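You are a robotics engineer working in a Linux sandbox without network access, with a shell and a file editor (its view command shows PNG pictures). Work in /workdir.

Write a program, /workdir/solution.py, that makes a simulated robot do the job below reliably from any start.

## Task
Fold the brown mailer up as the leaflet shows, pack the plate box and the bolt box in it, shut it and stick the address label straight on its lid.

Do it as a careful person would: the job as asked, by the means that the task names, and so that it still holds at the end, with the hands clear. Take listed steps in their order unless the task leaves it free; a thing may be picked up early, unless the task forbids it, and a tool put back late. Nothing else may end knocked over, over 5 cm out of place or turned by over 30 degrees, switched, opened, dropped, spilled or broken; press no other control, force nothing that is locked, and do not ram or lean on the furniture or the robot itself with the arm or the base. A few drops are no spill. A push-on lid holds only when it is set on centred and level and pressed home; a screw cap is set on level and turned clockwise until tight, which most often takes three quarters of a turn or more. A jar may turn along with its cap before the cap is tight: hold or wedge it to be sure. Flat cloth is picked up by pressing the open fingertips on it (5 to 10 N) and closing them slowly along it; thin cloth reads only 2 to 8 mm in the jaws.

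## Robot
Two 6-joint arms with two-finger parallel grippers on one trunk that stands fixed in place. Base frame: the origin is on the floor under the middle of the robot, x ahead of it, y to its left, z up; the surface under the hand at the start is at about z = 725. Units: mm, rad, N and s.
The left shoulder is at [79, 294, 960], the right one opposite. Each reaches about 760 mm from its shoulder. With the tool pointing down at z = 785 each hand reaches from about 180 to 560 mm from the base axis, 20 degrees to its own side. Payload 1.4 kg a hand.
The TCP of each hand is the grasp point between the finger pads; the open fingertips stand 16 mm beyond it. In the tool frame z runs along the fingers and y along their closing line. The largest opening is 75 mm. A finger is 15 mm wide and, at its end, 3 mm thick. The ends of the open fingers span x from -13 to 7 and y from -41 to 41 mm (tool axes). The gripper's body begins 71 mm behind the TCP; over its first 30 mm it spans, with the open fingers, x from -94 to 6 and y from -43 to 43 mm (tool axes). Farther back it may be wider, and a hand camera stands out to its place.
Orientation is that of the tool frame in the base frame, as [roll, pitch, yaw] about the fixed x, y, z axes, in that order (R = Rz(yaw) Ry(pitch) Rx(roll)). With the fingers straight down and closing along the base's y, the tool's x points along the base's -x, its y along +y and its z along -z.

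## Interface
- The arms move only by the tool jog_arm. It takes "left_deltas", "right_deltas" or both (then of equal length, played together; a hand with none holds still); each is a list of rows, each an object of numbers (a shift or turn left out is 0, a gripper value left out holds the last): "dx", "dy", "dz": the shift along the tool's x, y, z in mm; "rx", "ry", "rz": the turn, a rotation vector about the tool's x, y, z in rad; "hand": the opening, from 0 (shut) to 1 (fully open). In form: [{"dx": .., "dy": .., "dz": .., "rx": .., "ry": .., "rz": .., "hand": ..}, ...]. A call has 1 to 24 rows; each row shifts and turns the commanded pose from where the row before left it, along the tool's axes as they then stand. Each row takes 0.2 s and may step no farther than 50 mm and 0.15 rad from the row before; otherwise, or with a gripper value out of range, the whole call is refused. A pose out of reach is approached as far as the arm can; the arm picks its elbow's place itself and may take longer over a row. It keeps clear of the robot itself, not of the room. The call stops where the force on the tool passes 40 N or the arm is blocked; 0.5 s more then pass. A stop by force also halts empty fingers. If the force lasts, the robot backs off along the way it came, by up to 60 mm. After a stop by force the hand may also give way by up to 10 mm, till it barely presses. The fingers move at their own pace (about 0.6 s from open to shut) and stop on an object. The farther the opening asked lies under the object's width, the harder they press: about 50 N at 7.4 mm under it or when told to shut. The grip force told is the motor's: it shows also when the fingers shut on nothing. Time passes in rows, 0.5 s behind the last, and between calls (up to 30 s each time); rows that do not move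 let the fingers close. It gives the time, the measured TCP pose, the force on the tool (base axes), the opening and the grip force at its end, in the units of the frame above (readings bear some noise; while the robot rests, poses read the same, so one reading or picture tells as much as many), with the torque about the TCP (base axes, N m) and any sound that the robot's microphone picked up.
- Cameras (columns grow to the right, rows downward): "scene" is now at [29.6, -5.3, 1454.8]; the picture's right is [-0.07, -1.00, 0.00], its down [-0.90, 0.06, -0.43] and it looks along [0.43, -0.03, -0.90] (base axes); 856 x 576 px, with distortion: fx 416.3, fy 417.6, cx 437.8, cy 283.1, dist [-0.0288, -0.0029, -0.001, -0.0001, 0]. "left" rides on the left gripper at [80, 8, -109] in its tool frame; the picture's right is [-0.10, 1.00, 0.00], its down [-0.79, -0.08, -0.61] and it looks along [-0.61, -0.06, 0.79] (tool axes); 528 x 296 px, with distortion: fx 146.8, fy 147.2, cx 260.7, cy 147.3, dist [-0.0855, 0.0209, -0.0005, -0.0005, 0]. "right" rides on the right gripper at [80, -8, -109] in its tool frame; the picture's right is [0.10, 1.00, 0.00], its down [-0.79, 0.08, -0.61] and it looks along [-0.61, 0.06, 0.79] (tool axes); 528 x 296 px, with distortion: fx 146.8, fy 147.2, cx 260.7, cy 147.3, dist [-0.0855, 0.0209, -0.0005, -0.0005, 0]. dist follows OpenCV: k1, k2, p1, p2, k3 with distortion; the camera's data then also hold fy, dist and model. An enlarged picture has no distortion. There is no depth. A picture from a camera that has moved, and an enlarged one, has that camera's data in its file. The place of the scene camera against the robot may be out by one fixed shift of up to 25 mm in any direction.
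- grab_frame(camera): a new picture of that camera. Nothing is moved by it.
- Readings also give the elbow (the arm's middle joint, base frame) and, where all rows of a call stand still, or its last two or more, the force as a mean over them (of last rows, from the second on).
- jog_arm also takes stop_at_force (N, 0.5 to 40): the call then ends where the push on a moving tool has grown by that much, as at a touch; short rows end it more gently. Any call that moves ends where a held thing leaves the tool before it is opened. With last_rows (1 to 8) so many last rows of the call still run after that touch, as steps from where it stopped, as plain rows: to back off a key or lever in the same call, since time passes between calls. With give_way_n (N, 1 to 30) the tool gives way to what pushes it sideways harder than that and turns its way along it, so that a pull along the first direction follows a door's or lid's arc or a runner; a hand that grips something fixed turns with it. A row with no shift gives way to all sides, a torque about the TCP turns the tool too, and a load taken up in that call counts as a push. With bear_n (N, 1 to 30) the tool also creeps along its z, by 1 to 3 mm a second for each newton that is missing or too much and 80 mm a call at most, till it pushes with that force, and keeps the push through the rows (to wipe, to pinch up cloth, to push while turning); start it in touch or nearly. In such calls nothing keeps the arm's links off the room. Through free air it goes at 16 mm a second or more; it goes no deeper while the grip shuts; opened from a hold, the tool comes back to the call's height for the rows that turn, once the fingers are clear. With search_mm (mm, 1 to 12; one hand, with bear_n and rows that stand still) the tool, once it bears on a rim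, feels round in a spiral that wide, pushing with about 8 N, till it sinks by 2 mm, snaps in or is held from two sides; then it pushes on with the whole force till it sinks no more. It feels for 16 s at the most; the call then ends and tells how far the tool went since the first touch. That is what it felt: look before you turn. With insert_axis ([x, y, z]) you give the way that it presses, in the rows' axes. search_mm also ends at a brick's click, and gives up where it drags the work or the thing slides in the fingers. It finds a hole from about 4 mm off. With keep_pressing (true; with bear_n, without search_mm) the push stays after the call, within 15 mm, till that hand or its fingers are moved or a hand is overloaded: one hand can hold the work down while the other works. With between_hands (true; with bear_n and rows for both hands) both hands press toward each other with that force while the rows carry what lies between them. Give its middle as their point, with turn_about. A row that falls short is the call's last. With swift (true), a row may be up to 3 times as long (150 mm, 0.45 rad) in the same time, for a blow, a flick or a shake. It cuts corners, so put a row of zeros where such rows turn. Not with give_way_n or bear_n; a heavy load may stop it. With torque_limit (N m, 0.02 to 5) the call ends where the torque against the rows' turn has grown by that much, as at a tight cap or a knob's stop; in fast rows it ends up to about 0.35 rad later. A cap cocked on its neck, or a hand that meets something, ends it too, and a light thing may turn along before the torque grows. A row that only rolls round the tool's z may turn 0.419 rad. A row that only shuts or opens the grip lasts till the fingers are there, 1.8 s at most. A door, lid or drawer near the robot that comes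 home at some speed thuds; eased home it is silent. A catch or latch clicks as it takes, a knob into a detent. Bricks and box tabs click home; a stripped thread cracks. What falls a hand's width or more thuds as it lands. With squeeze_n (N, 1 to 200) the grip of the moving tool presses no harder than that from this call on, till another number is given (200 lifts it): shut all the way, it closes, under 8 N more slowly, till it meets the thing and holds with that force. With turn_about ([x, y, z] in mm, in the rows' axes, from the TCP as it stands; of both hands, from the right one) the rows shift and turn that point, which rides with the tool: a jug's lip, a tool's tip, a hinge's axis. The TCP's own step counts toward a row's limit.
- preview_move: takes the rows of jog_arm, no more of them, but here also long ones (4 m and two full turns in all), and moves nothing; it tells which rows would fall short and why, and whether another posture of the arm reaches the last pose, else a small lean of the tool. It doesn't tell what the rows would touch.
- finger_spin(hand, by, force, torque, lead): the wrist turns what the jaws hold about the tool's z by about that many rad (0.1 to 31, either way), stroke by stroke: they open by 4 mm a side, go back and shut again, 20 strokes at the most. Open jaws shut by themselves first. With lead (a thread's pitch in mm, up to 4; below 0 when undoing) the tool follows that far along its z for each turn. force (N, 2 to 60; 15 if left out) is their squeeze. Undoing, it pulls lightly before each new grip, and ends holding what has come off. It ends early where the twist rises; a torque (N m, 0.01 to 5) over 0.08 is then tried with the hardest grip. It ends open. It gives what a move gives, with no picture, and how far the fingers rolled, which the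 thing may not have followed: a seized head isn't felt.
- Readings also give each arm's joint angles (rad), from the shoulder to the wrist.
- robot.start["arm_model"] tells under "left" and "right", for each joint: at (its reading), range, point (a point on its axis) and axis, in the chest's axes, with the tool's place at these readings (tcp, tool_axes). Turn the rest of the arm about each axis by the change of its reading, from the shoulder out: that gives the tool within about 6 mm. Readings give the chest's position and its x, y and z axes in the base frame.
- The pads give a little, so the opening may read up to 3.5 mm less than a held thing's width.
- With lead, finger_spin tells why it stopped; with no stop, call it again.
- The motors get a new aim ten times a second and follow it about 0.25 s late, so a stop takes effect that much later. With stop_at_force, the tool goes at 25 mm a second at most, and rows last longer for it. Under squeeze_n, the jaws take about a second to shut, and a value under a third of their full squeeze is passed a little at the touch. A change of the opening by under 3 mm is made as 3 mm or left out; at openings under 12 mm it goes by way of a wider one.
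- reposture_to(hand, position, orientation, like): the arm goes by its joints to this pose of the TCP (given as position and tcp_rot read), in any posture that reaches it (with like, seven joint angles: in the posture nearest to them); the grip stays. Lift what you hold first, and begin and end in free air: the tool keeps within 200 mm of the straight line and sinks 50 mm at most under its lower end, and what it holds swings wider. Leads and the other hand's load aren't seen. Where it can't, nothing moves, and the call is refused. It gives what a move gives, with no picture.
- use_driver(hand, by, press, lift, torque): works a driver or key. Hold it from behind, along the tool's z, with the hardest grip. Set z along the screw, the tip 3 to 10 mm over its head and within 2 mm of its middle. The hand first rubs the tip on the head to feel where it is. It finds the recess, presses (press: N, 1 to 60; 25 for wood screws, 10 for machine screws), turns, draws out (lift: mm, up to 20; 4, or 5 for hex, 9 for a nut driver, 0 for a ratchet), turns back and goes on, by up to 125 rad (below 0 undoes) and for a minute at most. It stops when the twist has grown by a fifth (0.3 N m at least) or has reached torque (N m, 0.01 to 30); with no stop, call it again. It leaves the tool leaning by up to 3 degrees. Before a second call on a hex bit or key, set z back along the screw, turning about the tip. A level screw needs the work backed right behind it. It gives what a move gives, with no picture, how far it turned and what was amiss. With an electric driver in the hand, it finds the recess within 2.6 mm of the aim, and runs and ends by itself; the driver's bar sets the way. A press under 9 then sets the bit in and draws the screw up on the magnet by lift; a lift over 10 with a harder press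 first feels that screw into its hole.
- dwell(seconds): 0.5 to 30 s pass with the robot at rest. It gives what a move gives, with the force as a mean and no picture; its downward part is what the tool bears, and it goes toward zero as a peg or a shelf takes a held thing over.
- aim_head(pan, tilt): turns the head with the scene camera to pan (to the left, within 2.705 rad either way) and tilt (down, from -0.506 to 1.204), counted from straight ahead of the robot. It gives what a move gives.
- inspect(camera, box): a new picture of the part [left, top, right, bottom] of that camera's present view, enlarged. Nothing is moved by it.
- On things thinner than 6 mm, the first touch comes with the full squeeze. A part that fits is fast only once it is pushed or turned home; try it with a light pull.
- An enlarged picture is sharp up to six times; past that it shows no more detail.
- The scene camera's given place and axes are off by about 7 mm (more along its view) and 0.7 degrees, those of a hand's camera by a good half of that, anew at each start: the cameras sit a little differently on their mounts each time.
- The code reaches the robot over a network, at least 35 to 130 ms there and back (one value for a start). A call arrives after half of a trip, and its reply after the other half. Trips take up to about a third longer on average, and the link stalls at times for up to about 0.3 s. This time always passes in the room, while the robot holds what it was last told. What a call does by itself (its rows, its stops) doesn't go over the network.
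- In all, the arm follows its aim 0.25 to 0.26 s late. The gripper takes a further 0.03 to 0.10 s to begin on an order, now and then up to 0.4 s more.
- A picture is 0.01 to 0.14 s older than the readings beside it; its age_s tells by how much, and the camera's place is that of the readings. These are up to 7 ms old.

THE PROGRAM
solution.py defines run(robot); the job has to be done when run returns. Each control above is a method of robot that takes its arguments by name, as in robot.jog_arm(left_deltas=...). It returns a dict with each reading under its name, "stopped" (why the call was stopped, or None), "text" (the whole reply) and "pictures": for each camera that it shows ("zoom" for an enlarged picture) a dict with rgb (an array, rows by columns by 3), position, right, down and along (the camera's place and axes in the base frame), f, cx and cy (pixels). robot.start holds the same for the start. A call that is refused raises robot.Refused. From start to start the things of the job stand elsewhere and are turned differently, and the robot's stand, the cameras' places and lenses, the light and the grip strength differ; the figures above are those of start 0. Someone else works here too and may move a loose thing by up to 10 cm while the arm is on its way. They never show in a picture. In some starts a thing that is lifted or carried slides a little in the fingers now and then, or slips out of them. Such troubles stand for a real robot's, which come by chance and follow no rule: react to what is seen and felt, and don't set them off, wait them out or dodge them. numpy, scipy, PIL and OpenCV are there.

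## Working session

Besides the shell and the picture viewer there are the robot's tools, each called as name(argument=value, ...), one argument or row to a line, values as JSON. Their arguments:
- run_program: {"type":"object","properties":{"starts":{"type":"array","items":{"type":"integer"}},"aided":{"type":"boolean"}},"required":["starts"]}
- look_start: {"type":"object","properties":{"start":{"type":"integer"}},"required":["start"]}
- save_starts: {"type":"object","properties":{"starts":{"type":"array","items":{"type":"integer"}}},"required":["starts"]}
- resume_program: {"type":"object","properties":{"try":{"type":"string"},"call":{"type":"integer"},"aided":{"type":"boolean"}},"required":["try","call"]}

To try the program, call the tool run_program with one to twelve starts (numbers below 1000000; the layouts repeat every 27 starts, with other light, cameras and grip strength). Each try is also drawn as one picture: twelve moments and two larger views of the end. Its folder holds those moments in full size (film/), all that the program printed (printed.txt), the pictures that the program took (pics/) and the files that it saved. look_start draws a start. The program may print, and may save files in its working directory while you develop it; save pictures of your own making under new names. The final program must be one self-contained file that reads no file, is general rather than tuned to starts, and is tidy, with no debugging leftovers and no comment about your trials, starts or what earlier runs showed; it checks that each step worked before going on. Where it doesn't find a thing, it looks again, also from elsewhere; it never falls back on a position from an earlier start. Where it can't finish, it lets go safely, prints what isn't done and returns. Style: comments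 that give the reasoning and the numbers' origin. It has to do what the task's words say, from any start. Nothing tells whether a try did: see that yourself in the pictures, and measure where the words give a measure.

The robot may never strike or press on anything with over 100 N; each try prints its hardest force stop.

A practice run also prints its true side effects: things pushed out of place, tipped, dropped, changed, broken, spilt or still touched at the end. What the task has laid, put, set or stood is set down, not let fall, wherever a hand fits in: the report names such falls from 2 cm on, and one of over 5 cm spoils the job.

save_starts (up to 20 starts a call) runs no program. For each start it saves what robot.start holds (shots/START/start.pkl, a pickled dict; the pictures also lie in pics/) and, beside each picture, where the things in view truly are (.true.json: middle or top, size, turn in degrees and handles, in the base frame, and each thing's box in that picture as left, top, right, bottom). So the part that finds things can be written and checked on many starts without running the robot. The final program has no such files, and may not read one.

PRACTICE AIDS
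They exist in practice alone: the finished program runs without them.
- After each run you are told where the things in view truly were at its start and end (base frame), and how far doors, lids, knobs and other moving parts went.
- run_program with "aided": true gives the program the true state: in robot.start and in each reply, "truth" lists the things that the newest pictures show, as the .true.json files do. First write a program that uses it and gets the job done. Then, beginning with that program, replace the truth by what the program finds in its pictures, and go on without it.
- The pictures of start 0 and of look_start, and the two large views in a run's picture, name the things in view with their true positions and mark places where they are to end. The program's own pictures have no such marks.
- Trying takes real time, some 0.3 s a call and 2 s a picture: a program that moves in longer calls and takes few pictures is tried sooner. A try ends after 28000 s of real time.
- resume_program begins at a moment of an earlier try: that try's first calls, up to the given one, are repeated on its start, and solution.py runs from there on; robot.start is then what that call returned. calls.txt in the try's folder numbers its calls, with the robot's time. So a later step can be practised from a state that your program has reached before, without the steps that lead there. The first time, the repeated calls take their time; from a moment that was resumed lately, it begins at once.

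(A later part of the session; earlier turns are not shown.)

View /workdir/tmp/a.jpg

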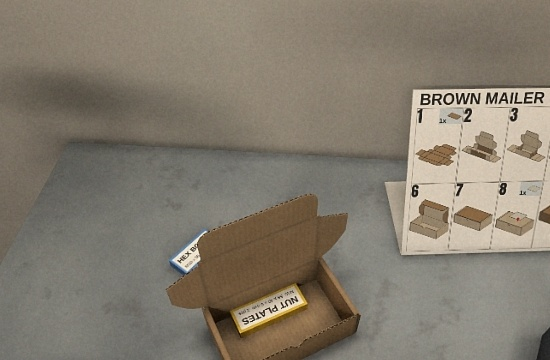

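```bash
cd /workdir && ls && wc -l src/*.py && cat src/c_rig.py
```

```text
L
S
V
__pycache__
build.sh
core.py
dev.py
devlayer.py
dry.py
dryall.sh
drysum.py
exp.py
last.sh
lay.py
maps.py
old
pics
prysum.py
runs
shots
solution.py
src
start0
sub.py
t1.py
t10.py
t11.py
t12.py
t13.py
t14.py
t15.py
t16.py
t17.py
t18.py
t19.py
t2.py
t20.py
t21.py
t22.py
t23.py
t24.py
t3.py
t4.py
t5.py
t6.py
t7.py
t8.py
t9.py
tmp
vis.py
whole.py
   279 src/a_base.py
   102 src/b_mailer.py
   150 src/c_rig.py
   317 src/d_see.py
   133 src/e_things.py
    52 src/f_label.py
   221 src/g_moves.py
   220 src/m_job.py
   250 src/n_place.py
   234 src/o_fold.py
   193 src/p_pack.py
    66 src/q_shut.py
    95 src/r_label.py
   143 src/s_steps.py
  2455 total


# ---------------------------------------------------------------- moving the hands

class Rig:
    """Both arms. The robot takes relative rows only, so the commanded poses are kept here."""

    def __init__(self, robot):
        self.robot, self.reading = robot, robot.start
        chest = np.array(robot.start["chest position"], float)
        self.arms = {h: Arm(robot.start["arm_model"][h], chest) for h in HANDS}
        self.commanded = {h: self.read(h) for h in HANDS}
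        self.mounts = {h: (robot.start["pictures"][h]["position"] - self.read(h)[0]) @ self.read(h)[1] for h in HANDS}
        self.aims = {h: self.here(h) for h in HANDS}
        self.clicks, self.adrift = 0, False

    def read(self, hand):
        return (np.array(self.reading[hand + "_position"], float),
                Rotation.from_euler("xyz", self.reading[hand + "_tcp_rot"]).as_matrix())

    def pose(self, hand):
        return self.arms[hand].true(*self.read(hand))

    def camera_error(self, hand, read, errors=None):
        """The rigid motion (R, t) from where the hand's camera is said to be to where it is."""
        arm = self.arms[hand]
        errors = arm.errors if errors is None else errors
        p, R = arm.true(*read, errors)
        Q = R @ turn(np.radians(errors[12:])) @ read[1].T
        return Q, p + R @ (self.mounts[hand] + errors[9:12]) - Q @ (read[0] + read[1] @ self.mounts[hand])

    def tip(self, hand, at=TIP):
        p, R = self.pose(hand)
        return p + R @ at

    def here(self, hand, at=TIP):
        return Aim(self.tip(hand, at), self.pose(hand)[1], at=at)

    def force(self, hand):
        """The force on the tool."""
        return np.array(self.reading[hand + "_ft_force"], float)

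    def opening(self, hand):
        return self.reading[hand + "_gripper_width"]

    def jog(self, **arguments):
        try:
            self.reading = self.robot.jog_arm(**arguments)
        except self.robot.Refused as reason:
            self.aims = {h: self.here(h) for h in HANDS}
            raise Blocked(reason) from None
        self.clicks += self.reading["text"].count("click")

    def rows(self, goals, step, swing):
        """Cuts the way through `goals` ({hand: (position, attitude, opening)}) into rows.
        Each comes with the commanded poses that it leads to."""
        now, rows = dict(self.commanded), []
        for goal in goals:
            start = dict(now)
            turns = {h: rotvec(start[h][1].T @ goal[h][1]) for h in goal}
            count = int(np.ceil(max(1, *(max(np.linalg.norm(goal[h][0] - start[h][0]) / step,
                                             np.linalg.norm(turns[h]) / swing) - 1e-6 for h in goal))))
            for share in np.arange(1, count + 1) / count:
                row = {}
                for h, (end, _, opening) in goal.items():
                    p, R = start[h][0] + (end - start[h][0]) * share, start[h][1] @ turn(turns[h] * share)
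                    delta = np.r_[now[h][1].T @ (p - now[h][0]), rotvec(now[h][1].T @ R)]
                    row[h] = dict(zip(("dx", "dy", "dz", "rx", "ry", "rz"), map(float, delta)))
                    if opening is not None:
                        row[h]["hand"] = float(np.clip(opening / OPEN, 0, 1))
                    now[h] = p, R
                rows.append((row, dict(now)))
        return rows

    def go(self, paths, step=30.0, swing=0.13, **options):
        """Plays {hand: aim or list of aims} together, `step` mm and `swing` rad a row at the most."""
        paths = {h: path if isinstance(path, list) else [path] for h, path in paths.items()}
        aims = [{h: path[min(i, len(path) - 1)] for h, path in paths.items()} for i in range(max(map(len, paths.values())))]
        rows = self.rows([{h: (*self.arms[h].command(a), a.opening) for h, a in both.items()} for both in aims], step, swing)
        while rows:
            self.jog(**{h + "_deltas": [row[h] for row, _ in rows[:24]] for h in rows[0][0]}, **options)
            stopped, short = self.reading["stopped"], re.search(r"out of reach.*?row (\d+)", self.reading["text"])
            if not stopped and not short:
                self.commanded, rows = rows[:24][-1][1], rows[24:]
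                continue
            # A stop puts the commands of both hands where the hands are. A row that falls short is the
            # call's last, and leaves its command unknown by up to that row's length till `reset` is called.
            self.commanded = {h: self.read(h) for h in HANDS} if stopped else rows[int(short[1]) - 1][1]
            if not stopped or "held thing left" not in stopped:
                self.aims, self.adrift = {h: self.here(h) for h in HANDS}, not stopped
                raise Blocked(stopped or "a pose is out of reach")
            # Card that springs out from between the fingers is no reason to stop.
            rest = rows[int(re.search(r"row (\d+)", stopped)[1]) - 1:]
            rows = self.rows([{h: (*poses[h], OPEN * row[h]["hand"] if "hand" in row.get(h, ()) else None) for h in HANDS}
                              for row, poses in rest], step, swing)
        self.aims.update(aims[-1])

    def reset(self, hand):
        """Gives a hand in free air its present pose as its command."""
        self.commanded[hand], self.aims[hand] = self.read(hand), self.here(hand)
        try:
            self.reading = self.robot.reposture_to(hand=hand, position=self.reading[hand + "_position"], orientation=self.reading[hand + "_tcp_rot"],
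                                                   like=self.reading[hand + "_joint angles"])
        except self.robot.Refused as reason:
            raise Blocked(reason) from None

    def settle(self, hand, aim):
        """Goes to an aim in free air and makes up for sag and friction. Gives a function that does so for
        other aims nearby."""
        shift, spin = np.zeros(3), np.zeros(3)
        mend = lambda a: Aim(a.point + shift, turn(spin) @ a.R, a.opening, a.force, a.at)
        for _ in range(4):
            self.go({hand: mend(aim)}, step=15)
            miss, twist = aim.point - self.tip(hand, aim.at), rotvec(aim.R @ self.pose(hand)[1].T)
            if np.linalg.norm(miss) < 1.2 and np.linalg.norm(twist) < 0.012:
                break
            shift, spin = np.clip(shift + 0.8 * miss, -15, 15), np.clip(spin + 0.8 * twist, -0.08, 0.08)
        return mend

    def wait(self, seconds):
        self.reading = self.robot.dwell(seconds=seconds)

    def touch(self, hand, aim):
        """Lowers the tool point from where it is onto the surface at `aim`; gives the height read there."""
        self.go({hand: [aim.moved(12 * UP), aim.moved(-2 * UP), aim.moved(-4 * UP, force=-3 * UP)]}, step=7)
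        return self.tip(hand, aim.at)[2]

    def press(self, hand, aim, force):
        """Stands the hand on `aim` with a downward force. The arm is stiff that way, so the full force is
        fed forward from the pose read in a light touch, not from the pose aimed at."""
        self.go({hand: [aim.moved(6 * UP), aim, aim.moved(0, force=-9 * UP)]}, step=8)
        self.go({hand: self.here(hand, aim.at).moved(0, aim.opening, -force * UP)}, step=6)

    def balls(self, hand, aim=None, opening=None):
        aim = aim or self.aims[hand]
        return arm_balls(self.arms[hand], aim.tcp, aim.R, self.opening(hand) if opening is None else opening)

    def margin(self, hand, p, R):
        """How far poses are from the arm's limits (rad). The robot refuses poses with any part of the
        hand within 170 mm of the trunk's middle plane; 100 mm from there count as one radian."""
        balls = hand_balls(OPEN)
        ahead = (p[..., None, 0] + R[..., 0, :] @ balls[:, :3].T - balls[:, 3]).min(-1)
        return np.minimum(self.arms[hand].solve(p, R)[1], (ahead - 160) / 100)

    def glide(self, hand, start, end):
        """Waypoints from one aim to another with all joints turning evenly, which keeps off their limits."""
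        arm = self.arms[hand]
        a, b = arm.solve(start.tcp, start.R)[0], arm.solve(end.tcp, end.R)[0]
        poses = [arm.place(q) for q in np.linspace(a, b, int(max(np.abs(b - a).max() / 0.1, np.linalg.norm(end.tcp - start.tcp) / 25)) + 2)[1:-1]]
        return [Aim(p + R @ TIP, R, end.opening) for p, R in poses] + [end]
```

```bash
cd /workdir && cat src/m_job.py
```

```text
# ---------------------------------------------------------------- the job

# Where fingertips may stand on the card: x from, to, y from, to.
BASE = (-100, 100, -58, 58)
FLAPS = {"left": (-168, -110, -58, 58), "right": (110, 168, -58, 58)}


def stack(aims):
    return np.array([a.tcp for a in aims]), np.array([a.R for a in aims])


def together(*works):
    return {hand: sum((work.get(hand, []) for work in works), []) for hand in HANDS if any(hand in work for work in works)}


def apart(a, b):
    """How far two frames differ (mm), with a degree as the 2 mm that it makes at the box's corners."""
    return np.linalg.norm(a.origin - b.origin) + 2 * abs(wrap(a.yaw - b.yaw))


def sweep(name, low, high, step=20):
    return [{name: angle} for angle in np.arange(low, high + 1, step)]


class Job:
    def __init__(self, robot):
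        self.robot, self.rig = robot, Rig(robot)
        self.table, self.edge = 725.0, 0.0
        self.mailer, self.angles = None, dict.fromkeys(CREASES, np.float64(0))
        self.blocks, self.things = {}, {}
        self.holding, self.packed, self.peels = None, set(), []
        self.scene, self.scene_error = robot.start["pictures"]["scene"], (np.eye(3), np.zeros(3))

    # ------------------------------------------------------------ looking

    def view(self, camera, points=None, hidden_by=None):
        """A new picture; with `points` an enlarged one of the part that shows them."""
        rig = self.rig
        error = self.scene_error if camera == "scene" else rig.camera_error(camera, rig.read(camera))
        balls = [rig.balls(h, rig.here(h)) for h in HANDS]
        balls = np.vstack([b[0] for b in balls]), np.concatenate([b[1] for b in balls])
        if points is None:
            picture = self.robot.grab_frame(camera=camera)["pictures"][camera]
            self.scene = picture if camera == "scene" else self.scene
        else:
            whole = View(self.scene, balls, error)
            pixels = whole.project(points)
            low, high = np.maximum(pixels.min(0) - 20, 0), np.minimum(pixels.max(0) + 20, whole.size - 1)
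            picture = self.robot.inspect(camera=camera, box=[int(v) for v in (*low, *high)])["pictures"]["zoom"]
        return View(picture, balls, error, hidden_by)

    def search(self, view):
        """Searches the whole view for the mailer. Gives its place and the share of its outline that shows
        there. A shut box looks the same either way round, so it is sought within 60 degrees of its last turn."""
        yaws = range(-180, 180, 4) if self.mailer is None else self.mailer.yaw + np.arange(-60, 61, 4)
        card = Card(locate_card(view, self.angles, self.table, yaws), self.angles)
        card, found, _ = fit_card([view], card, {"place": (15, 4), "camera": (3, 0.3)}, (8, 6, 4, 3, 3))
        self.note(f"search {share(found):.2f} {card.frame.origin} {card.frame.yaw:.0f}")
        return card.frame, share(found)

    def find_mailer(self):
        """Searches with the hands out of the way, and with the head turned otherwise if that is not enough."""
        for pan, tilt in ((0.08, 1.05), (0.08, 0.9), (-0.3, 1.05), (0.45, 1.05)):
            self.robot.aim_head(pan=pan, tilt=tilt)
            frame, matched = self.search(self.view("scene"))
            if matched > 0.5:
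                self.mailer = frame
                return
        raise GiveUp("the mailer is not to be seen")

    def approach(self, hand, aim):
        """Takes the hand to an aim in the mailer's frame. A mailer that no hand holds may be moved meanwhile."""
        self.travel(hand, aim.placed(self.mailer))
        if self.holding or self.dry:
            return
        view = self.view("scene")
        here = share(fit_card([view], Card(self.mailer, self.angles), {"place": (1.5, 0.5)}, (3, 3))[1])
        self.note(f"approach {here:.2f}")
        if here < 0.6:
            frame, there = self.search(view)
            if there > here + 0.15 and apart(frame, self.mailer) > 8:
                self.mailer = frame
                raise Blocked("the mailer has been moved")

    def look(self, *doubts, place=(6, 2)):
        """Measures the mailer anew. Each doubt is a list of shapes that some creases may have by now;
        `place` says how far (mm, degrees) it may have moved. Gives the share of its outline that was found."""
        region = self.mailer(np.vstack([card_points({**self.angles, **shape}) for shapes in ([{}], *doubts) for shape in shapes]))
        view = self.view("scene", np.vstack([region + 20 * way for way in np.r_[np.eye(3), -np.eye(3)][[0, 1, 3, 4]]]))
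        slack = {"place": place, "camera": (0.7, 0.1), **{name: 2.5 for name in CREASES}}
        card, found, _ = fit_card([view], Card(self.mailer, self.angles), slack, (40, 30, 20, 12, 8, 5, 4, 4))
        for shapes in doubts:
            card = likeliest(view, card, shapes)
        if doubts:
            card, found, _ = fit_card([view], card, {**slack, "place": (3, 1)}, (8, 5, 4, 4))
        self.note(f"look share {share(found):.2f} moved {self.mailer.local(card.frame.origin)[:2]} {card.frame.yaw - self.mailer.yaw:.1f}")
        self.shown(view, card, doubts)
        self.mailer, self.angles = card.frame, card.angles
        return share(found)

    def shown(self, view, card, doubts):
        pass

    def viewpoints(self, hand, count, seed):
        """Poses over the blank whose pictures show much of its outline, with the wrist as varied as can be."""
        random, tree, outline = np.random.default_rng(seed), self.obstacles(), self.mailer(card_points({}))
        options = []
        while len(options) < 150:
            R = pointing(random.uniform(-180, 180), random.uniform(0, 55), random.uniform(-180, 180))
            aim = Aim(self.mailer(random.uniform(-200, 200), random.uniform(-130, 250), random.uniform(60, 140)), R, 0)
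            # The hand's camera sits 80 mm out and 109 mm back, and looks 38 degrees across the fingers.
            sight = unit(outline - aim.tcp - R @ vec(80, 0, -109)) @ R
            shown = (np.abs(sight @ vec(0.79, 0, 0.61)) < 0.85 * (sight @ vec(-0.61, 0, 0.79))) & (sight[:, 0] > -0.85)
            if shown.mean() > 0.55 and self.reach(hand, [aim]) > 0.2 and self.clearance(hand, [aim], tree)[0] > 50:
                options.append(aim)
        joints = self.rig.arms[hand].solve(*stack(options))[0]
        chosen = [int(np.argmax([a.point[2] - 200 * a.R[2, 2] for a in options]))]
        while len(chosen) < count:
            chosen.append(np.linalg.norm(joints[:, None] - joints[chosen], axis=2).min(1).argmax())
        return [options[chosen[0]]] + [options[i] for i in sorted(chosen[1:], key=lambda i: joints[i, 5])]

    def calibrate(self, seed):
        """Lets each hand look at the flat blank and touch it. Tells whether the blank lay still meanwhile."""
        calibration, first = Calibration(self.rig, self.mailer), self.mailer
        for hand in HANDS:
            count = 0
            for aim in self.viewpoints(hand, 8, seed):
                self.travel(hand, aim)
                self.rig.wait(0.5)
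                view = self.view(hand)
                _, found, covariance = fit_card([view], Card(self.mailer, {}), {"camera": (15, 5)}, (25, 25, 16, 12, 8, 5, 4, 3, 3))
                if share(found) > 0.65:
                    misses = calibration.add_view(hand, view, covariance[-6:, -6:])
                    self.mailer, count = calibration.frame(), count + 1
            if count < 5:
                return False
            # Pictures leave some doubt how far the camera is behind the fingertips; a touch settles it.
            options = [Aim(p, pointing(0, 0, 180), 0) for p in self.mailer(card_points({}, ("base", "front", "back", "lid")))
                       if abs(self.mailer.local(p)[0]) < 80 and -100 < self.mailer.local(p)[1] < 220]
            spot = max(options, key=lambda a: self.reach(hand, [a])).moved(CARD / 2 * UP)
            self.travel(hand, spot.moved(25 * UP))
            self.rig.touch(hand, spot)
            misses = calibration.add_touch(hand)
            self.mailer = calibration.frame()
            self.let_go(hand)
            self.park()
        if apart(self.search(self.view("scene"))[0], first) > 5:
            return False
        view = self.view("scene", self.mailer(card_points({})))
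        found = fit_card([view], Card(self.mailer, {}), {"camera": (15, 1)}, (40, 30, 16, 12, 8, 5, 4, 3, 3))[1]
        self.scene_error = view.error()
        self.note(f"calibrated misses {misses * 10} scene {share(found):.2f} {view.eye - view.told[0]} {calibration.found * 10}")
        return True

    # ------------------------------------------------------------ getting about

    def obstacles(self, card=True):
        clouds = list(self.things.values()) + ([self.mailer(card_points(self.angles))] if card and self.mailer is not None else [])
        return cKDTree(np.vstack(clouds + [np.zeros(3)]))

    def clearance(self, hand, aims, tree, table=True):
        """For each aim the arm's least distance from things, table, robot and other arm."""
        opening = self.rig.opening(hand) if aims[-1].opening is None else aims[-1].opening
        centres, radii = balls = arm_balls(self.rig.arms[hand], *stack(aims), opening)
        free = np.minimum(tree.query(centres)[0] - 3, centres[..., 2] - self.table + 20 * (not table)) - radii
        return np.minimum(free.min(-1), gap(balls, self.rig.balls(OTHER[hand])) - 15)

    def reach(self, hand, aims):
        return self.rig.margin(hand, *stack(aims)).min()

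    def room(self, hand, aims, names):
        """How much room (mm) aims in the mailer's frame leave to things and to the named panels.
        The distance from the arm's limits counts too, with 100 mm for a radian."""
        arm, aims = self.rig.arms[hand], [a.placed(self.mailer) for a in aims]
        tree = cKDTree(np.vstack([self.mailer(card_points(self.angles, names)), *self.things.values()]))
        commands = map(np.array, zip(*[arm.command(a) for a in aims]))
        balls = [arm_balls(arm, a.tcp, a.R, a.opening) for a in aims]
        free = min((tree.query(centres)[0] - radii).min() for centres, radii in balls)
        return min(free, 100 * self.reach(hand, aims), 100 * self.rig.margin(hand, *commands).min())

    def home(self, hand, aside=400):
        return Aim(vec(300, -SIDE[hand] * aside, self.table + 230), pointing(0, 10, 180), self.rig.aims[hand].opening)

    def park(self):
        """Takes the hands that hold nothing to the sides, where they hide nothing."""
        for hand in HANDS:
            if hand != self.holding:
                self.travel(hand, self.home(hand))

    def travel(self, hand, goal):
        """Takes a hand that is clear of everything to `goal`. Where something is in the way, three
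        waypoints (near the start, halfway, near the goal) are shifted at random till it is passed."""
        rig, random = self.rig, np.random.default_rng(0)
        if np.linalg.norm(goal.point - rig.aims[hand].point) < 1 and np.allclose(goal.R, rig.aims[hand].R):
            return
        tree = self.obstacles()
        start = Aim(rig.aims[hand].point, rig.aims[hand].R, goal.opening, at=rig.aims[hand].at)
        need = min(20, self.clearance(hand, [start, goal], tree).min() - 1)
        margin = min(0.06, self.reach(hand, [start, goal]) - 0.01)
        direct = rig.glide(hand, start, goal)
        anchors = start, direct[(len(direct) - 1) // 2], goal

        def rate(shifts):
            stops = [start] + [a.moved(shift) for a, shift in zip(anchors, shifts) if shift.any()] + [goal]
            path = [a for one, two in zip(stops, stops[1:]) for a in rig.glide(hand, one, two)]
            lack = np.maximum(need - self.clearance(hand, path, tree), 0) + 300 * np.maximum(margin - rig.margin(hand, *stack(path)), 0)
            return lack.sum() + 3 * lack.max() + 0.01 * np.abs(shifts).sum(), lack.max(), shifts, path
        best = rate(np.zeros((3, 3)))
        for attempt in range(400):
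            if best[1] < 0.5 + attempt / 100:
                break
            change = random.normal((0, 0, 0.5), 1, (3, 3)) * random.choice((10, 30, 60)) * (random.random((3, 1)) < 0.6)
            best = min(best, rate(best[2] * (random.random() > 0.1) + change), key=lambda option: option[0])
        self.note(f"travel {hand} attempt {attempt} lack {best[1]:.0f} need {need:.0f}")
        rig.go({hand: best[3]}, step=45, swing=0.145)

    def note(self, *text):
        pass
```

```bash
cd /workdir && cat src/a_base.py src/b_mailer.py
```

```text
import itertools
import re

import cv2
import numpy as np
from scipy import ndimage
from scipy.spatial import cKDTree
from scipy.spatial.transform import Rotation

UP = np.array([0.0, 0.0, 1.0])
HANDS = ("left", "right")
OTHER = {"left": "right", "right": "left"}
# The sign of the mailer's x on each hand's side (x runs to the robot's right, y to the lid).
SIDE = {"left": -1, "right": 1}


class GiveUp(Exception):
    """The job cannot go on; the text says what is not done."""


class Blocked(Exception):
    """A move ended before its last row."""


# ---------------------------------------------------------------- geometry

def vec(*v):
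    return np.array(v, float)


def unit(v):
    return v / np.maximum(np.linalg.norm(v, axis=-1, keepdims=True), 1e-12)


def turn(rotvec):
    return cv2.Rodrigues(np.asarray(rotvec, float))[0]


def rotvec(R):
    return Rotation.from_matrix(R).as_rotvec()


def sin(deg):
    return np.sin(np.radians(deg))


def cos(deg):
    return np.cos(np.radians(deg))


def wrap(deg):
    return (deg + 180) % 360 - 180


def yawed(deg):
    return Rotation.from_rotvec(np.radians(deg)[..., None] * UP).as_matrix()


def axes(z, x):
    """The tool attitude with its fingers along z and its camera side as near to x as can be."""
    z = unit(np.asarray(z, float))
    x = unit(x - z * (x @ z))
    return np.column_stack([x, np.cross(z, x), z])


def pointing(azimuth, tilt, camera):
    """Fingers `tilt` degrees off straight down towards `azimuth`, the camera on the side `camera`."""
    return axes(vec(cos(azimuth) * sin(tilt), sin(azimuth) * sin(tilt), -cos(tilt)),
                vec(cos(camera), sin(camera), 0))


class Frame:
    """A place on the table, or an array of them: an origin and a turn about the vertical."""

    def __init__(self, origin, yaw):
        self.origin, self.yaw = np.asarray(origin, float), np.asarray(yaw, float)
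        self.R = yawed(self.yaw)

    def __call__(self, *p):
        return self.origin + (self.R @ np.asarray(p[0] if len(p) == 1 else p, float)[..., None])[..., 0]

    def __getitem__(self, index):
        return Frame(self.origin[index], self.yaw[index])

    def local(self, p):
        return ((np.asarray(p, float) - self.origin)[..., None, :] @ self.R)[..., 0, :]

    def inverse(self):
        return Frame(self.local(np.zeros(3)), -self.yaw)


def cheapest_chain(costs, links):
    """One option for each station, such that their costs and those of the links between them sum to least."""
    total, choices = costs[0], []
    for cost in costs[1:]:
        ways = total + links
        choices.append(ways.argmin(1))
        total = cost + ways.min(1)
    chain = [total.argmin()]
    for choice in choices[::-1]:
        chain.insert(0, choice[chain[0]])
    return chain, total.min()


# ---------------------------------------------------------------- the arms

# The middle of the shut fingertips in the tool frame (task sheet: 16 mm beyond the TCP).
TIP = vec(1, 0, 16)
OPEN = 75.0
# The edge of the gripper's body behind the fingers' straight side (task sheet).
PALM = vec(6, 0, -71)


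def fingertip(R, towards, opening=OPEN):
    """The tool point at the tip of that finger which lies towards the given direction. The tip is
    12 mm wide, so a leaning finger stands on its lower corner."""
    return TIP + vec(-6 * np.clip(R[2, 0] / 0.15, -1, 1), np.sign(R[:, 1] @ towards) * (opening / 2 + 1), 0)


def leading(R, push):
    """The point of the shut fingertips (12 by 5 mm) that comes first in the direction `push`."""
    return TIP + np.clip(unit(push) @ R / 0.3, -1, 1) * (6, 2.5, 0)


def _attitudes(step=13):
    tilts = np.arange(0, 80, step)
    ways = [(a, t) for t in tilts for a in np.linspace(0, 360, int(360 * sin(t) / step) + 1, endpoint=False)]
    return np.array([pointing(a, t, a) @ yawed(roll) for a, t in ways for roll in range(0, 360, 20)])


# All attitudes with the fingers pointing below the level, and what it costs to swing from one to another.
ATTITUDES = _attitudes()
SWING = np.degrees(np.arccos(np.clip((np.inner(*[ATTITUDES.reshape(-1, 9).astype(np.float32)] * 2) - 1) / 2, -1, 1)))
SWING_COST = np.where(SWING < 25, 0.02 * SWING ** 2, np.inf)


class Aim:
    """A waypoint, or an array of them: tool point `at` on `point` with attitude R, exerting `force` there."""

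    def __init__(self, point, R, opening=None, force=None, at=TIP):
        self.point, self.R, self.opening, self.at = np.asarray(point, float), R, opening, at
        self.force = np.zeros(3) if force is None else np.asarray(force, float)

    @property
    def tcp(self):
        return self.point - self.R @ self.at

    def moved(self, shift, opening=None, force=None):
        return Aim(self.point + shift, self.R, self.opening if opening is None else opening, force, self.at)

    def placed(self, frame):
        """The same waypoint, given in `frame` (or in each of many), in base coordinates."""
        return Aim(frame(self.point), frame.R @ self.R, self.opening, frame.R @ self.force, self.at)


class Arm:
    """Kinematics of one arm, with its link lengths taken from robot.start["arm_model"]."""

    JOINTS = [0, 1, 3, 4, 5, 6]       # the third of the seven readings is no joint and stays 0
    # N m per rad: the torque read over how far each joint stays behind its command.
    # The links bend by another 6 % of that, which only the hand's camera shows.
    STIFFNESS = vec(80, 80, 80, 10, 10, 10) / 1.06

    # What the calibration may find, as standard deviations: offsets of the six joints (degrees), a shift
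    # of the whole arm (mm), and the hand camera's shift (mm) and turn (degrees) on its mount.
    SLACK = vec(1, 1, 1, 4, 4, 4, 10, 10, 10, 3, 3, 3, 0.4, 0.4, 0.4)

    def __init__(self, model, chest):
        self.errors = np.zeros(len(self.SLACK))
        self.load = np.zeros((0, 4))       # balls that fill what the hand carries
        pick = lambda key: np.array(model[key], float)[self.JOINTS]
        self.rest, self.range = pick("at"), pick("range")
        self.points, self.axes = pick("point") + chest, unit(pick("axis"))
        self.crosses = np.cross(np.eye(3), self.axes[:, None])
        self.tcp = np.array(model["tcp"]) + chest
        u, _, v = np.linalg.svd(np.array(model["tool_axes"]).T)
        self.R = u @ v
        # With all joints at zero the arm stands upright, which lays its lengths bare.
        p, R, pts, axs = self.chain(np.zeros(6))
        self.sign = -np.sign(axs[0, 2])
        self.foot, self.shoulder = pts[0], pts[1]
        self.upper = np.linalg.norm(pts[2] - pts[1])
        fore = pts[3] - pts[2]
        self.fore, self.crank = np.linalg.norm(fore), np.arctan2(fore[0], fore[2])
        wrist = vec(pts[5, 0], pts[4, 1], pts[4, 2])
        self.neck, self.wrist = np.linalg.norm(wrist - pts[3]), R.T @ (wrist - p)

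    def chain(self, q):
        """TCP poses and the joints' points and axes, for joint angles of any leading shape."""
        R, t, pts, axs = np.eye(3) + 0 * q[..., :1, None], 0 * q[..., :3], [], []
        for i, (point, axis, cross) in enumerate(zip(self.points, self.axes, self.crosses)):
            pts.append(R @ point + t)
            axs.append(R @ axis)
            angle = q[..., i, None, None] - self.rest[i]
            R = R + R @ (np.sin(angle) * cross + (1 - np.cos(angle)) * (cross @ cross))
            t = pts[-1] - R @ point
        return R @ self.tcp + t, R @ self.R, np.stack(pts, -2), np.stack(axs, -2)

    def solve(self, p, R, true=True):
        """Joint readings for true (or read) TCP poses of any leading shape, their least distance from a
        limit (negative if out of reach), and the places of shoulder, elbow, wrist pitch joint and wrist."""
        dot = lambda a, b: (a * b).sum(-1)
        offsets, shift = np.radians(self.errors[:6]) * true, self.errors[6:9] * true
        wrist = p - shift + R @ self.wrist
        azimuth = np.arctan2(wrist[..., 1] - self.foot[1], wrist[..., 0] - self.foot[0])
        out = np.stack([np.cos(azimuth), np.sin(azimuth), 0 * azimuth], -1)
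        across = np.cross(UP, out)
        z, x = R[..., 2], R[..., 0]
        pitch = np.arctan2(dot(z, out), z[..., 2]) % (2 * np.pi)
        neck = np.sin(pitch)[..., None] * out + np.cos(pitch)[..., None] * UP
        joint = wrist - self.neck * neck
        shoulder = vec(*self.foot[:2], self.shoulder[2]) + (self.shoulder[0] - self.foot[0]) * out
        r, h = dot(joint - shoulder, out), (joint - shoulder)[..., 2]
        bend = (r * r + h * h - self.upper ** 2 - self.fore ** 2) / (2 * self.upper * self.fore)
        gamma = np.arccos(np.clip(bend, -1, 1))
        q2 = np.arctan2(r, h) - np.arctan2(self.fore * np.sin(gamma), self.upper + self.fore * np.cos(gamma))
        q3 = gamma - self.crank
        x0 = np.cos(pitch)[..., None] * out - np.sin(pitch)[..., None] * UP
        q = np.stack([-self.sign * azimuth, q2, q3, pitch - q2 - q3,
                      np.arccos(np.clip(-self.sign * dot(z, across), -1, 1)),
                      -self.sign * np.arctan2(dot(np.cross(x0, x), z), dot(x0, x))], -1) - offsets
        margin = np.minimum(q - self.range[:, 0], self.range[:, 1] - q).min(-1)
        # A nearly stretched elbow counts as a limit too: there the arm cannot push along itself.
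        margin = np.minimum(margin, 3 * (0.94 - bend))
        elbow = shoulder + self.upper * (np.sin(q2)[..., None] * out + np.cos(q2)[..., None] * UP)
        return q, margin, np.stack([shoulder, elbow, joint, wrist], -2) + shift

    def place(self, q, errors=None):
        """The true pose at these joint readings."""
        errors = self.errors if errors is None else errors
        p, R = self.chain(q + np.radians(errors[:6]))[:2]
        return p + errors[6:9], R

    def true(self, p, R, errors=None):
        """The true pose for a pose as it is read."""
        q = self.solve(p, R, False)[0]
        (p0, R0), (p1, R1) = self.chain(q)[:2], self.place(q, errors)
        return p + p1 - p0, R1 @ R0.T @ R

    def command(self, aim):
        """The pose to command so that the soft joints, once bent, give the aim's pose and force."""
        q = self.solve(aim.tcp, aim.R)[0]
        p0, R0, pts, axs = self.chain(q + np.radians(self.errors[:6]))
        levers = np.cross(axs, (aim.point - self.errors[6:9])[..., None, :] - pts)
        p1, R1 = self.chain(q + (levers * aim.force[..., None, :]).sum(-1) / 1000 / self.STIFFNESS)[:2]
        return aim.tcp + p1 - p0 - self.errors[6:9], R1 @ np.swapaxes(R0, -1, -2) @ aim.R


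def hand_balls(opening):
    """Balls (x, y, z, radius; tool frame) that fill fingers, slide, motor and camera."""
    finger = [(1, 1, 13, 3), (-4, 3, 0, 6), (-2, 4, -15, 7), (-20, 4, -12, 6), (-2, 7, -32, 9),
              (-22, 7, -32, 9), (-42, 6, -32, 8)]
    balls = [(x, s * (opening / 2 + y), z, r) for x, y, z, r in finger for s in (-1, 1)]
    balls += [(x, s * (opening / 2 + 10), -58, 13) for x in (-6, -32, -58, -85) for s in (-1, 1)]
    balls += [(x, y, -86, 20) for x in (-12, -44, -76) for y in (-26, 0, 26)]
    balls += [(-44, 0, -120, 34), (-44, 0, -166, 40), (10, 0, -127, 9), (35, 0, -127, 9),
              (60, 0, -127, 9), (86, 0, -126, 22)]
    return np.array(balls, float)


LINKS = 11       # so many of an arm's balls, the last, fill the wrist's motor and the links


def arm_balls(arm, p, R, opening):
    """Centres (leading shape of p, ball, 3) and radii of the balls that fill a whole arm."""
    hand = np.vstack([hand_balls(opening), arm.load])
    joints = arm.solve(p, R)[2]
    t = np.linspace(0.2, 1, 5)[:, None]
    links = [joints[..., i, None, :] * (1 - t) + joints[..., i + 1, None, :] * t for i in (0, 1)]
    shoulder, elbow, joint, wrist = np.moveaxis(joints, -2, 0)
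    motor = wrist + 65 * unit(np.cross(wrist - joint, np.cross(elbow - shoulder, joint - elbow)))
    centres = p[..., None, :] + hand[:, :3] @ np.swapaxes(R, -1, -2)
    return np.concatenate([centres, motor[..., None, :]] + links, -2), np.r_[hand[:, 3], 35, np.full(10, 42.0)]


def gap(a, b):
    """The least distance between two sets of balls."""
    distance = np.linalg.norm(a[0][..., :, None, :] - b[0][..., None, :, :], axis=-1)
    return (distance - a[1][:, None] - b[1]).min((-1, -2))


# ---------------------------------------------------------------- the mailer

CARD = 3.0


def _blank():
    """The die-cut blank, measured off a rectified picture (mm; x along the box, y to the lid).
    name: (parent, a point of its crease, the way it lies from there, outline)."""
    both = lambda half: half + [(-x, y) for x, y in half[::-1]]
    notch = [(11, -124), (8, -117), (3, -113.5)]
    panels = {
        "base": (None, None, None, both([(108, -62), (108, 62)])),
        "front": ("base", (0, -62), (0, -1), both([(105.5, -62), (105.5, -124)] + notch)),
        "back": ("base", (0, 62), (0, 1), both([(105, 62), (105, 124.6)])),
        "lid": ("back", (0, 124.6), (0, 1), both([(97, 124.6), (97, 243)])),
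        "tuck": ("lid", (0, 243), (0, 1), both([(92.5, 243), (92.5, 282), (90, 291), (83, 298), (73, 301)])),
    }
    ear = [(105, 64), (159, 64), (163, 68), (163, 106), (138, 120), (105, 121.5)]
    wing = [(97, 128), (108, 130), (120, 138), (134, 153), (151, 177), (151, 220), (97, 238)]
    for hand, s in SIDE.items():
        flap = lambda parent, x, outline: (parent, (s * x, 0), (s, 0), [(s * a, b) for a, b in outline])
        panels.update({
            f"{hand} front ear": flap("front", 105, [(x, -y) for x, y in ear]),
            f"{hand} back ear": flap("back", 105, ear),
            f"{hand} wing": flap("lid", 96.5, wing),
            f"{hand} outer": flap("base", 108, [(108, -63), (171, -63), (171, 63), (108, 63)]),
            f"{hand} top": flap(f"{hand} outer", 171, [(171, -59), (177.4, -59), (177.4, 59), (171, 59)]),
            f"{hand} inner": flap(f"{hand} top", 177.4, [(177.4, -59), (240, -56), (240, 56), (177.4, 59)]),
        })
    return panels


PANELS = _blank()


class Hinge:
    """A crease through `point`; its flap lies along `flat` at 0 degrees and along `raised` at 90."""

    def __init__(self, point, flat, raised=UP):
        self.point, self.flat, self.raised = np.asarray(point, float), np.asarray(flat, float), raised

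    def along(self, angle):
        return self.flat * cos(angle) + self.raised * sin(angle)

    def normal(self, angle):
        return self.along(angle + 90)

    def at(self, angle, radius, behind=0.0):
        """A point `radius` out on the flap and `behind` it on the side that pushes it on."""
        return self.point + radius * self.along(angle) - behind * self.normal(angle)

    def astride(self, angle, side, lean):
        """The attitude of fingers that point down both faces of the flap at `angle`. They lean by `lean`
        towards `side`, a way along the crease; the camera is on the other side."""
        return axes(side * sin(lean) - self.along(angle) * cos(lean), -side)


def panel_poses(angles):
    """For each panel the (R, t) that takes points of the flat blank to their folded places."""
    poses = {}
    for name, (parent, point, way, _) in PANELS.items():
        if parent is None:
            poses[name] = np.eye(3), vec(0, 0, CARD / 2)
            continue
        R, t = poses[parent]
        Q, pivot = turn(vec(way[1], -way[0], 0) * np.radians(angles.get(name, 0.0))), vec(*point, 0)
        poses[name] = R @ Q, t + R @ (pivot - Q @ pivot)
    return poses


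def crease(name, angles, x=0.0, y=0.0):
    """The named panel's crease as it now stands (mailer frame), taken at blank position x or y."""
    parent, point, way, _ = PANELS[name]
    R, t = panel_poses(angles)[parent]
    return Hinge(R @ vec(point[0] or x, point[1] or y, 0) + t, R @ vec(*way, 0), R @ UP)


def outside(angles, panel, x, y, behind=0.0):
    """Where the blank's point x, y lies on the panel's outer face (or `behind` it), and the inward normal."""
    R, t = panel_poses(angles)[panel]
    return R @ vec(x, y, -CARD / 2 - behind) + t, R @ UP


def _samples(outline, pitch=8):
    outline = np.array(outline, np.float32)
    low, high = outline.min(0), outline.max(0)
    grid = [(x, y) for x in np.arange(low[0], high[0], pitch) for y in np.arange(low[1], high[1], pitch)]
    points = [p for p in grid if cv2.pointPolygonTest(outline, (float(p[0]), float(p[1])), True) > 3]
    for a, b in zip(outline, np.roll(outline, -1, 0)):
        points += list(np.linspace(a, b, int(np.linalg.norm(b - a) / pitch) + 1, endpoint=False))
    return np.c_[np.array(points), np.zeros(len(points))]


SAMPLES = {name: _samples(panel[3]) for name, panel in PANELS.items()}


def card_points(angles, names=PANELS):
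    """Points all over the folded card (mailer frame)."""
    poses = panel_poses(angles)
    return np.vstack([SAMPLES[name] @ poses[name][0].T + poses[name][1] for name in names])
```

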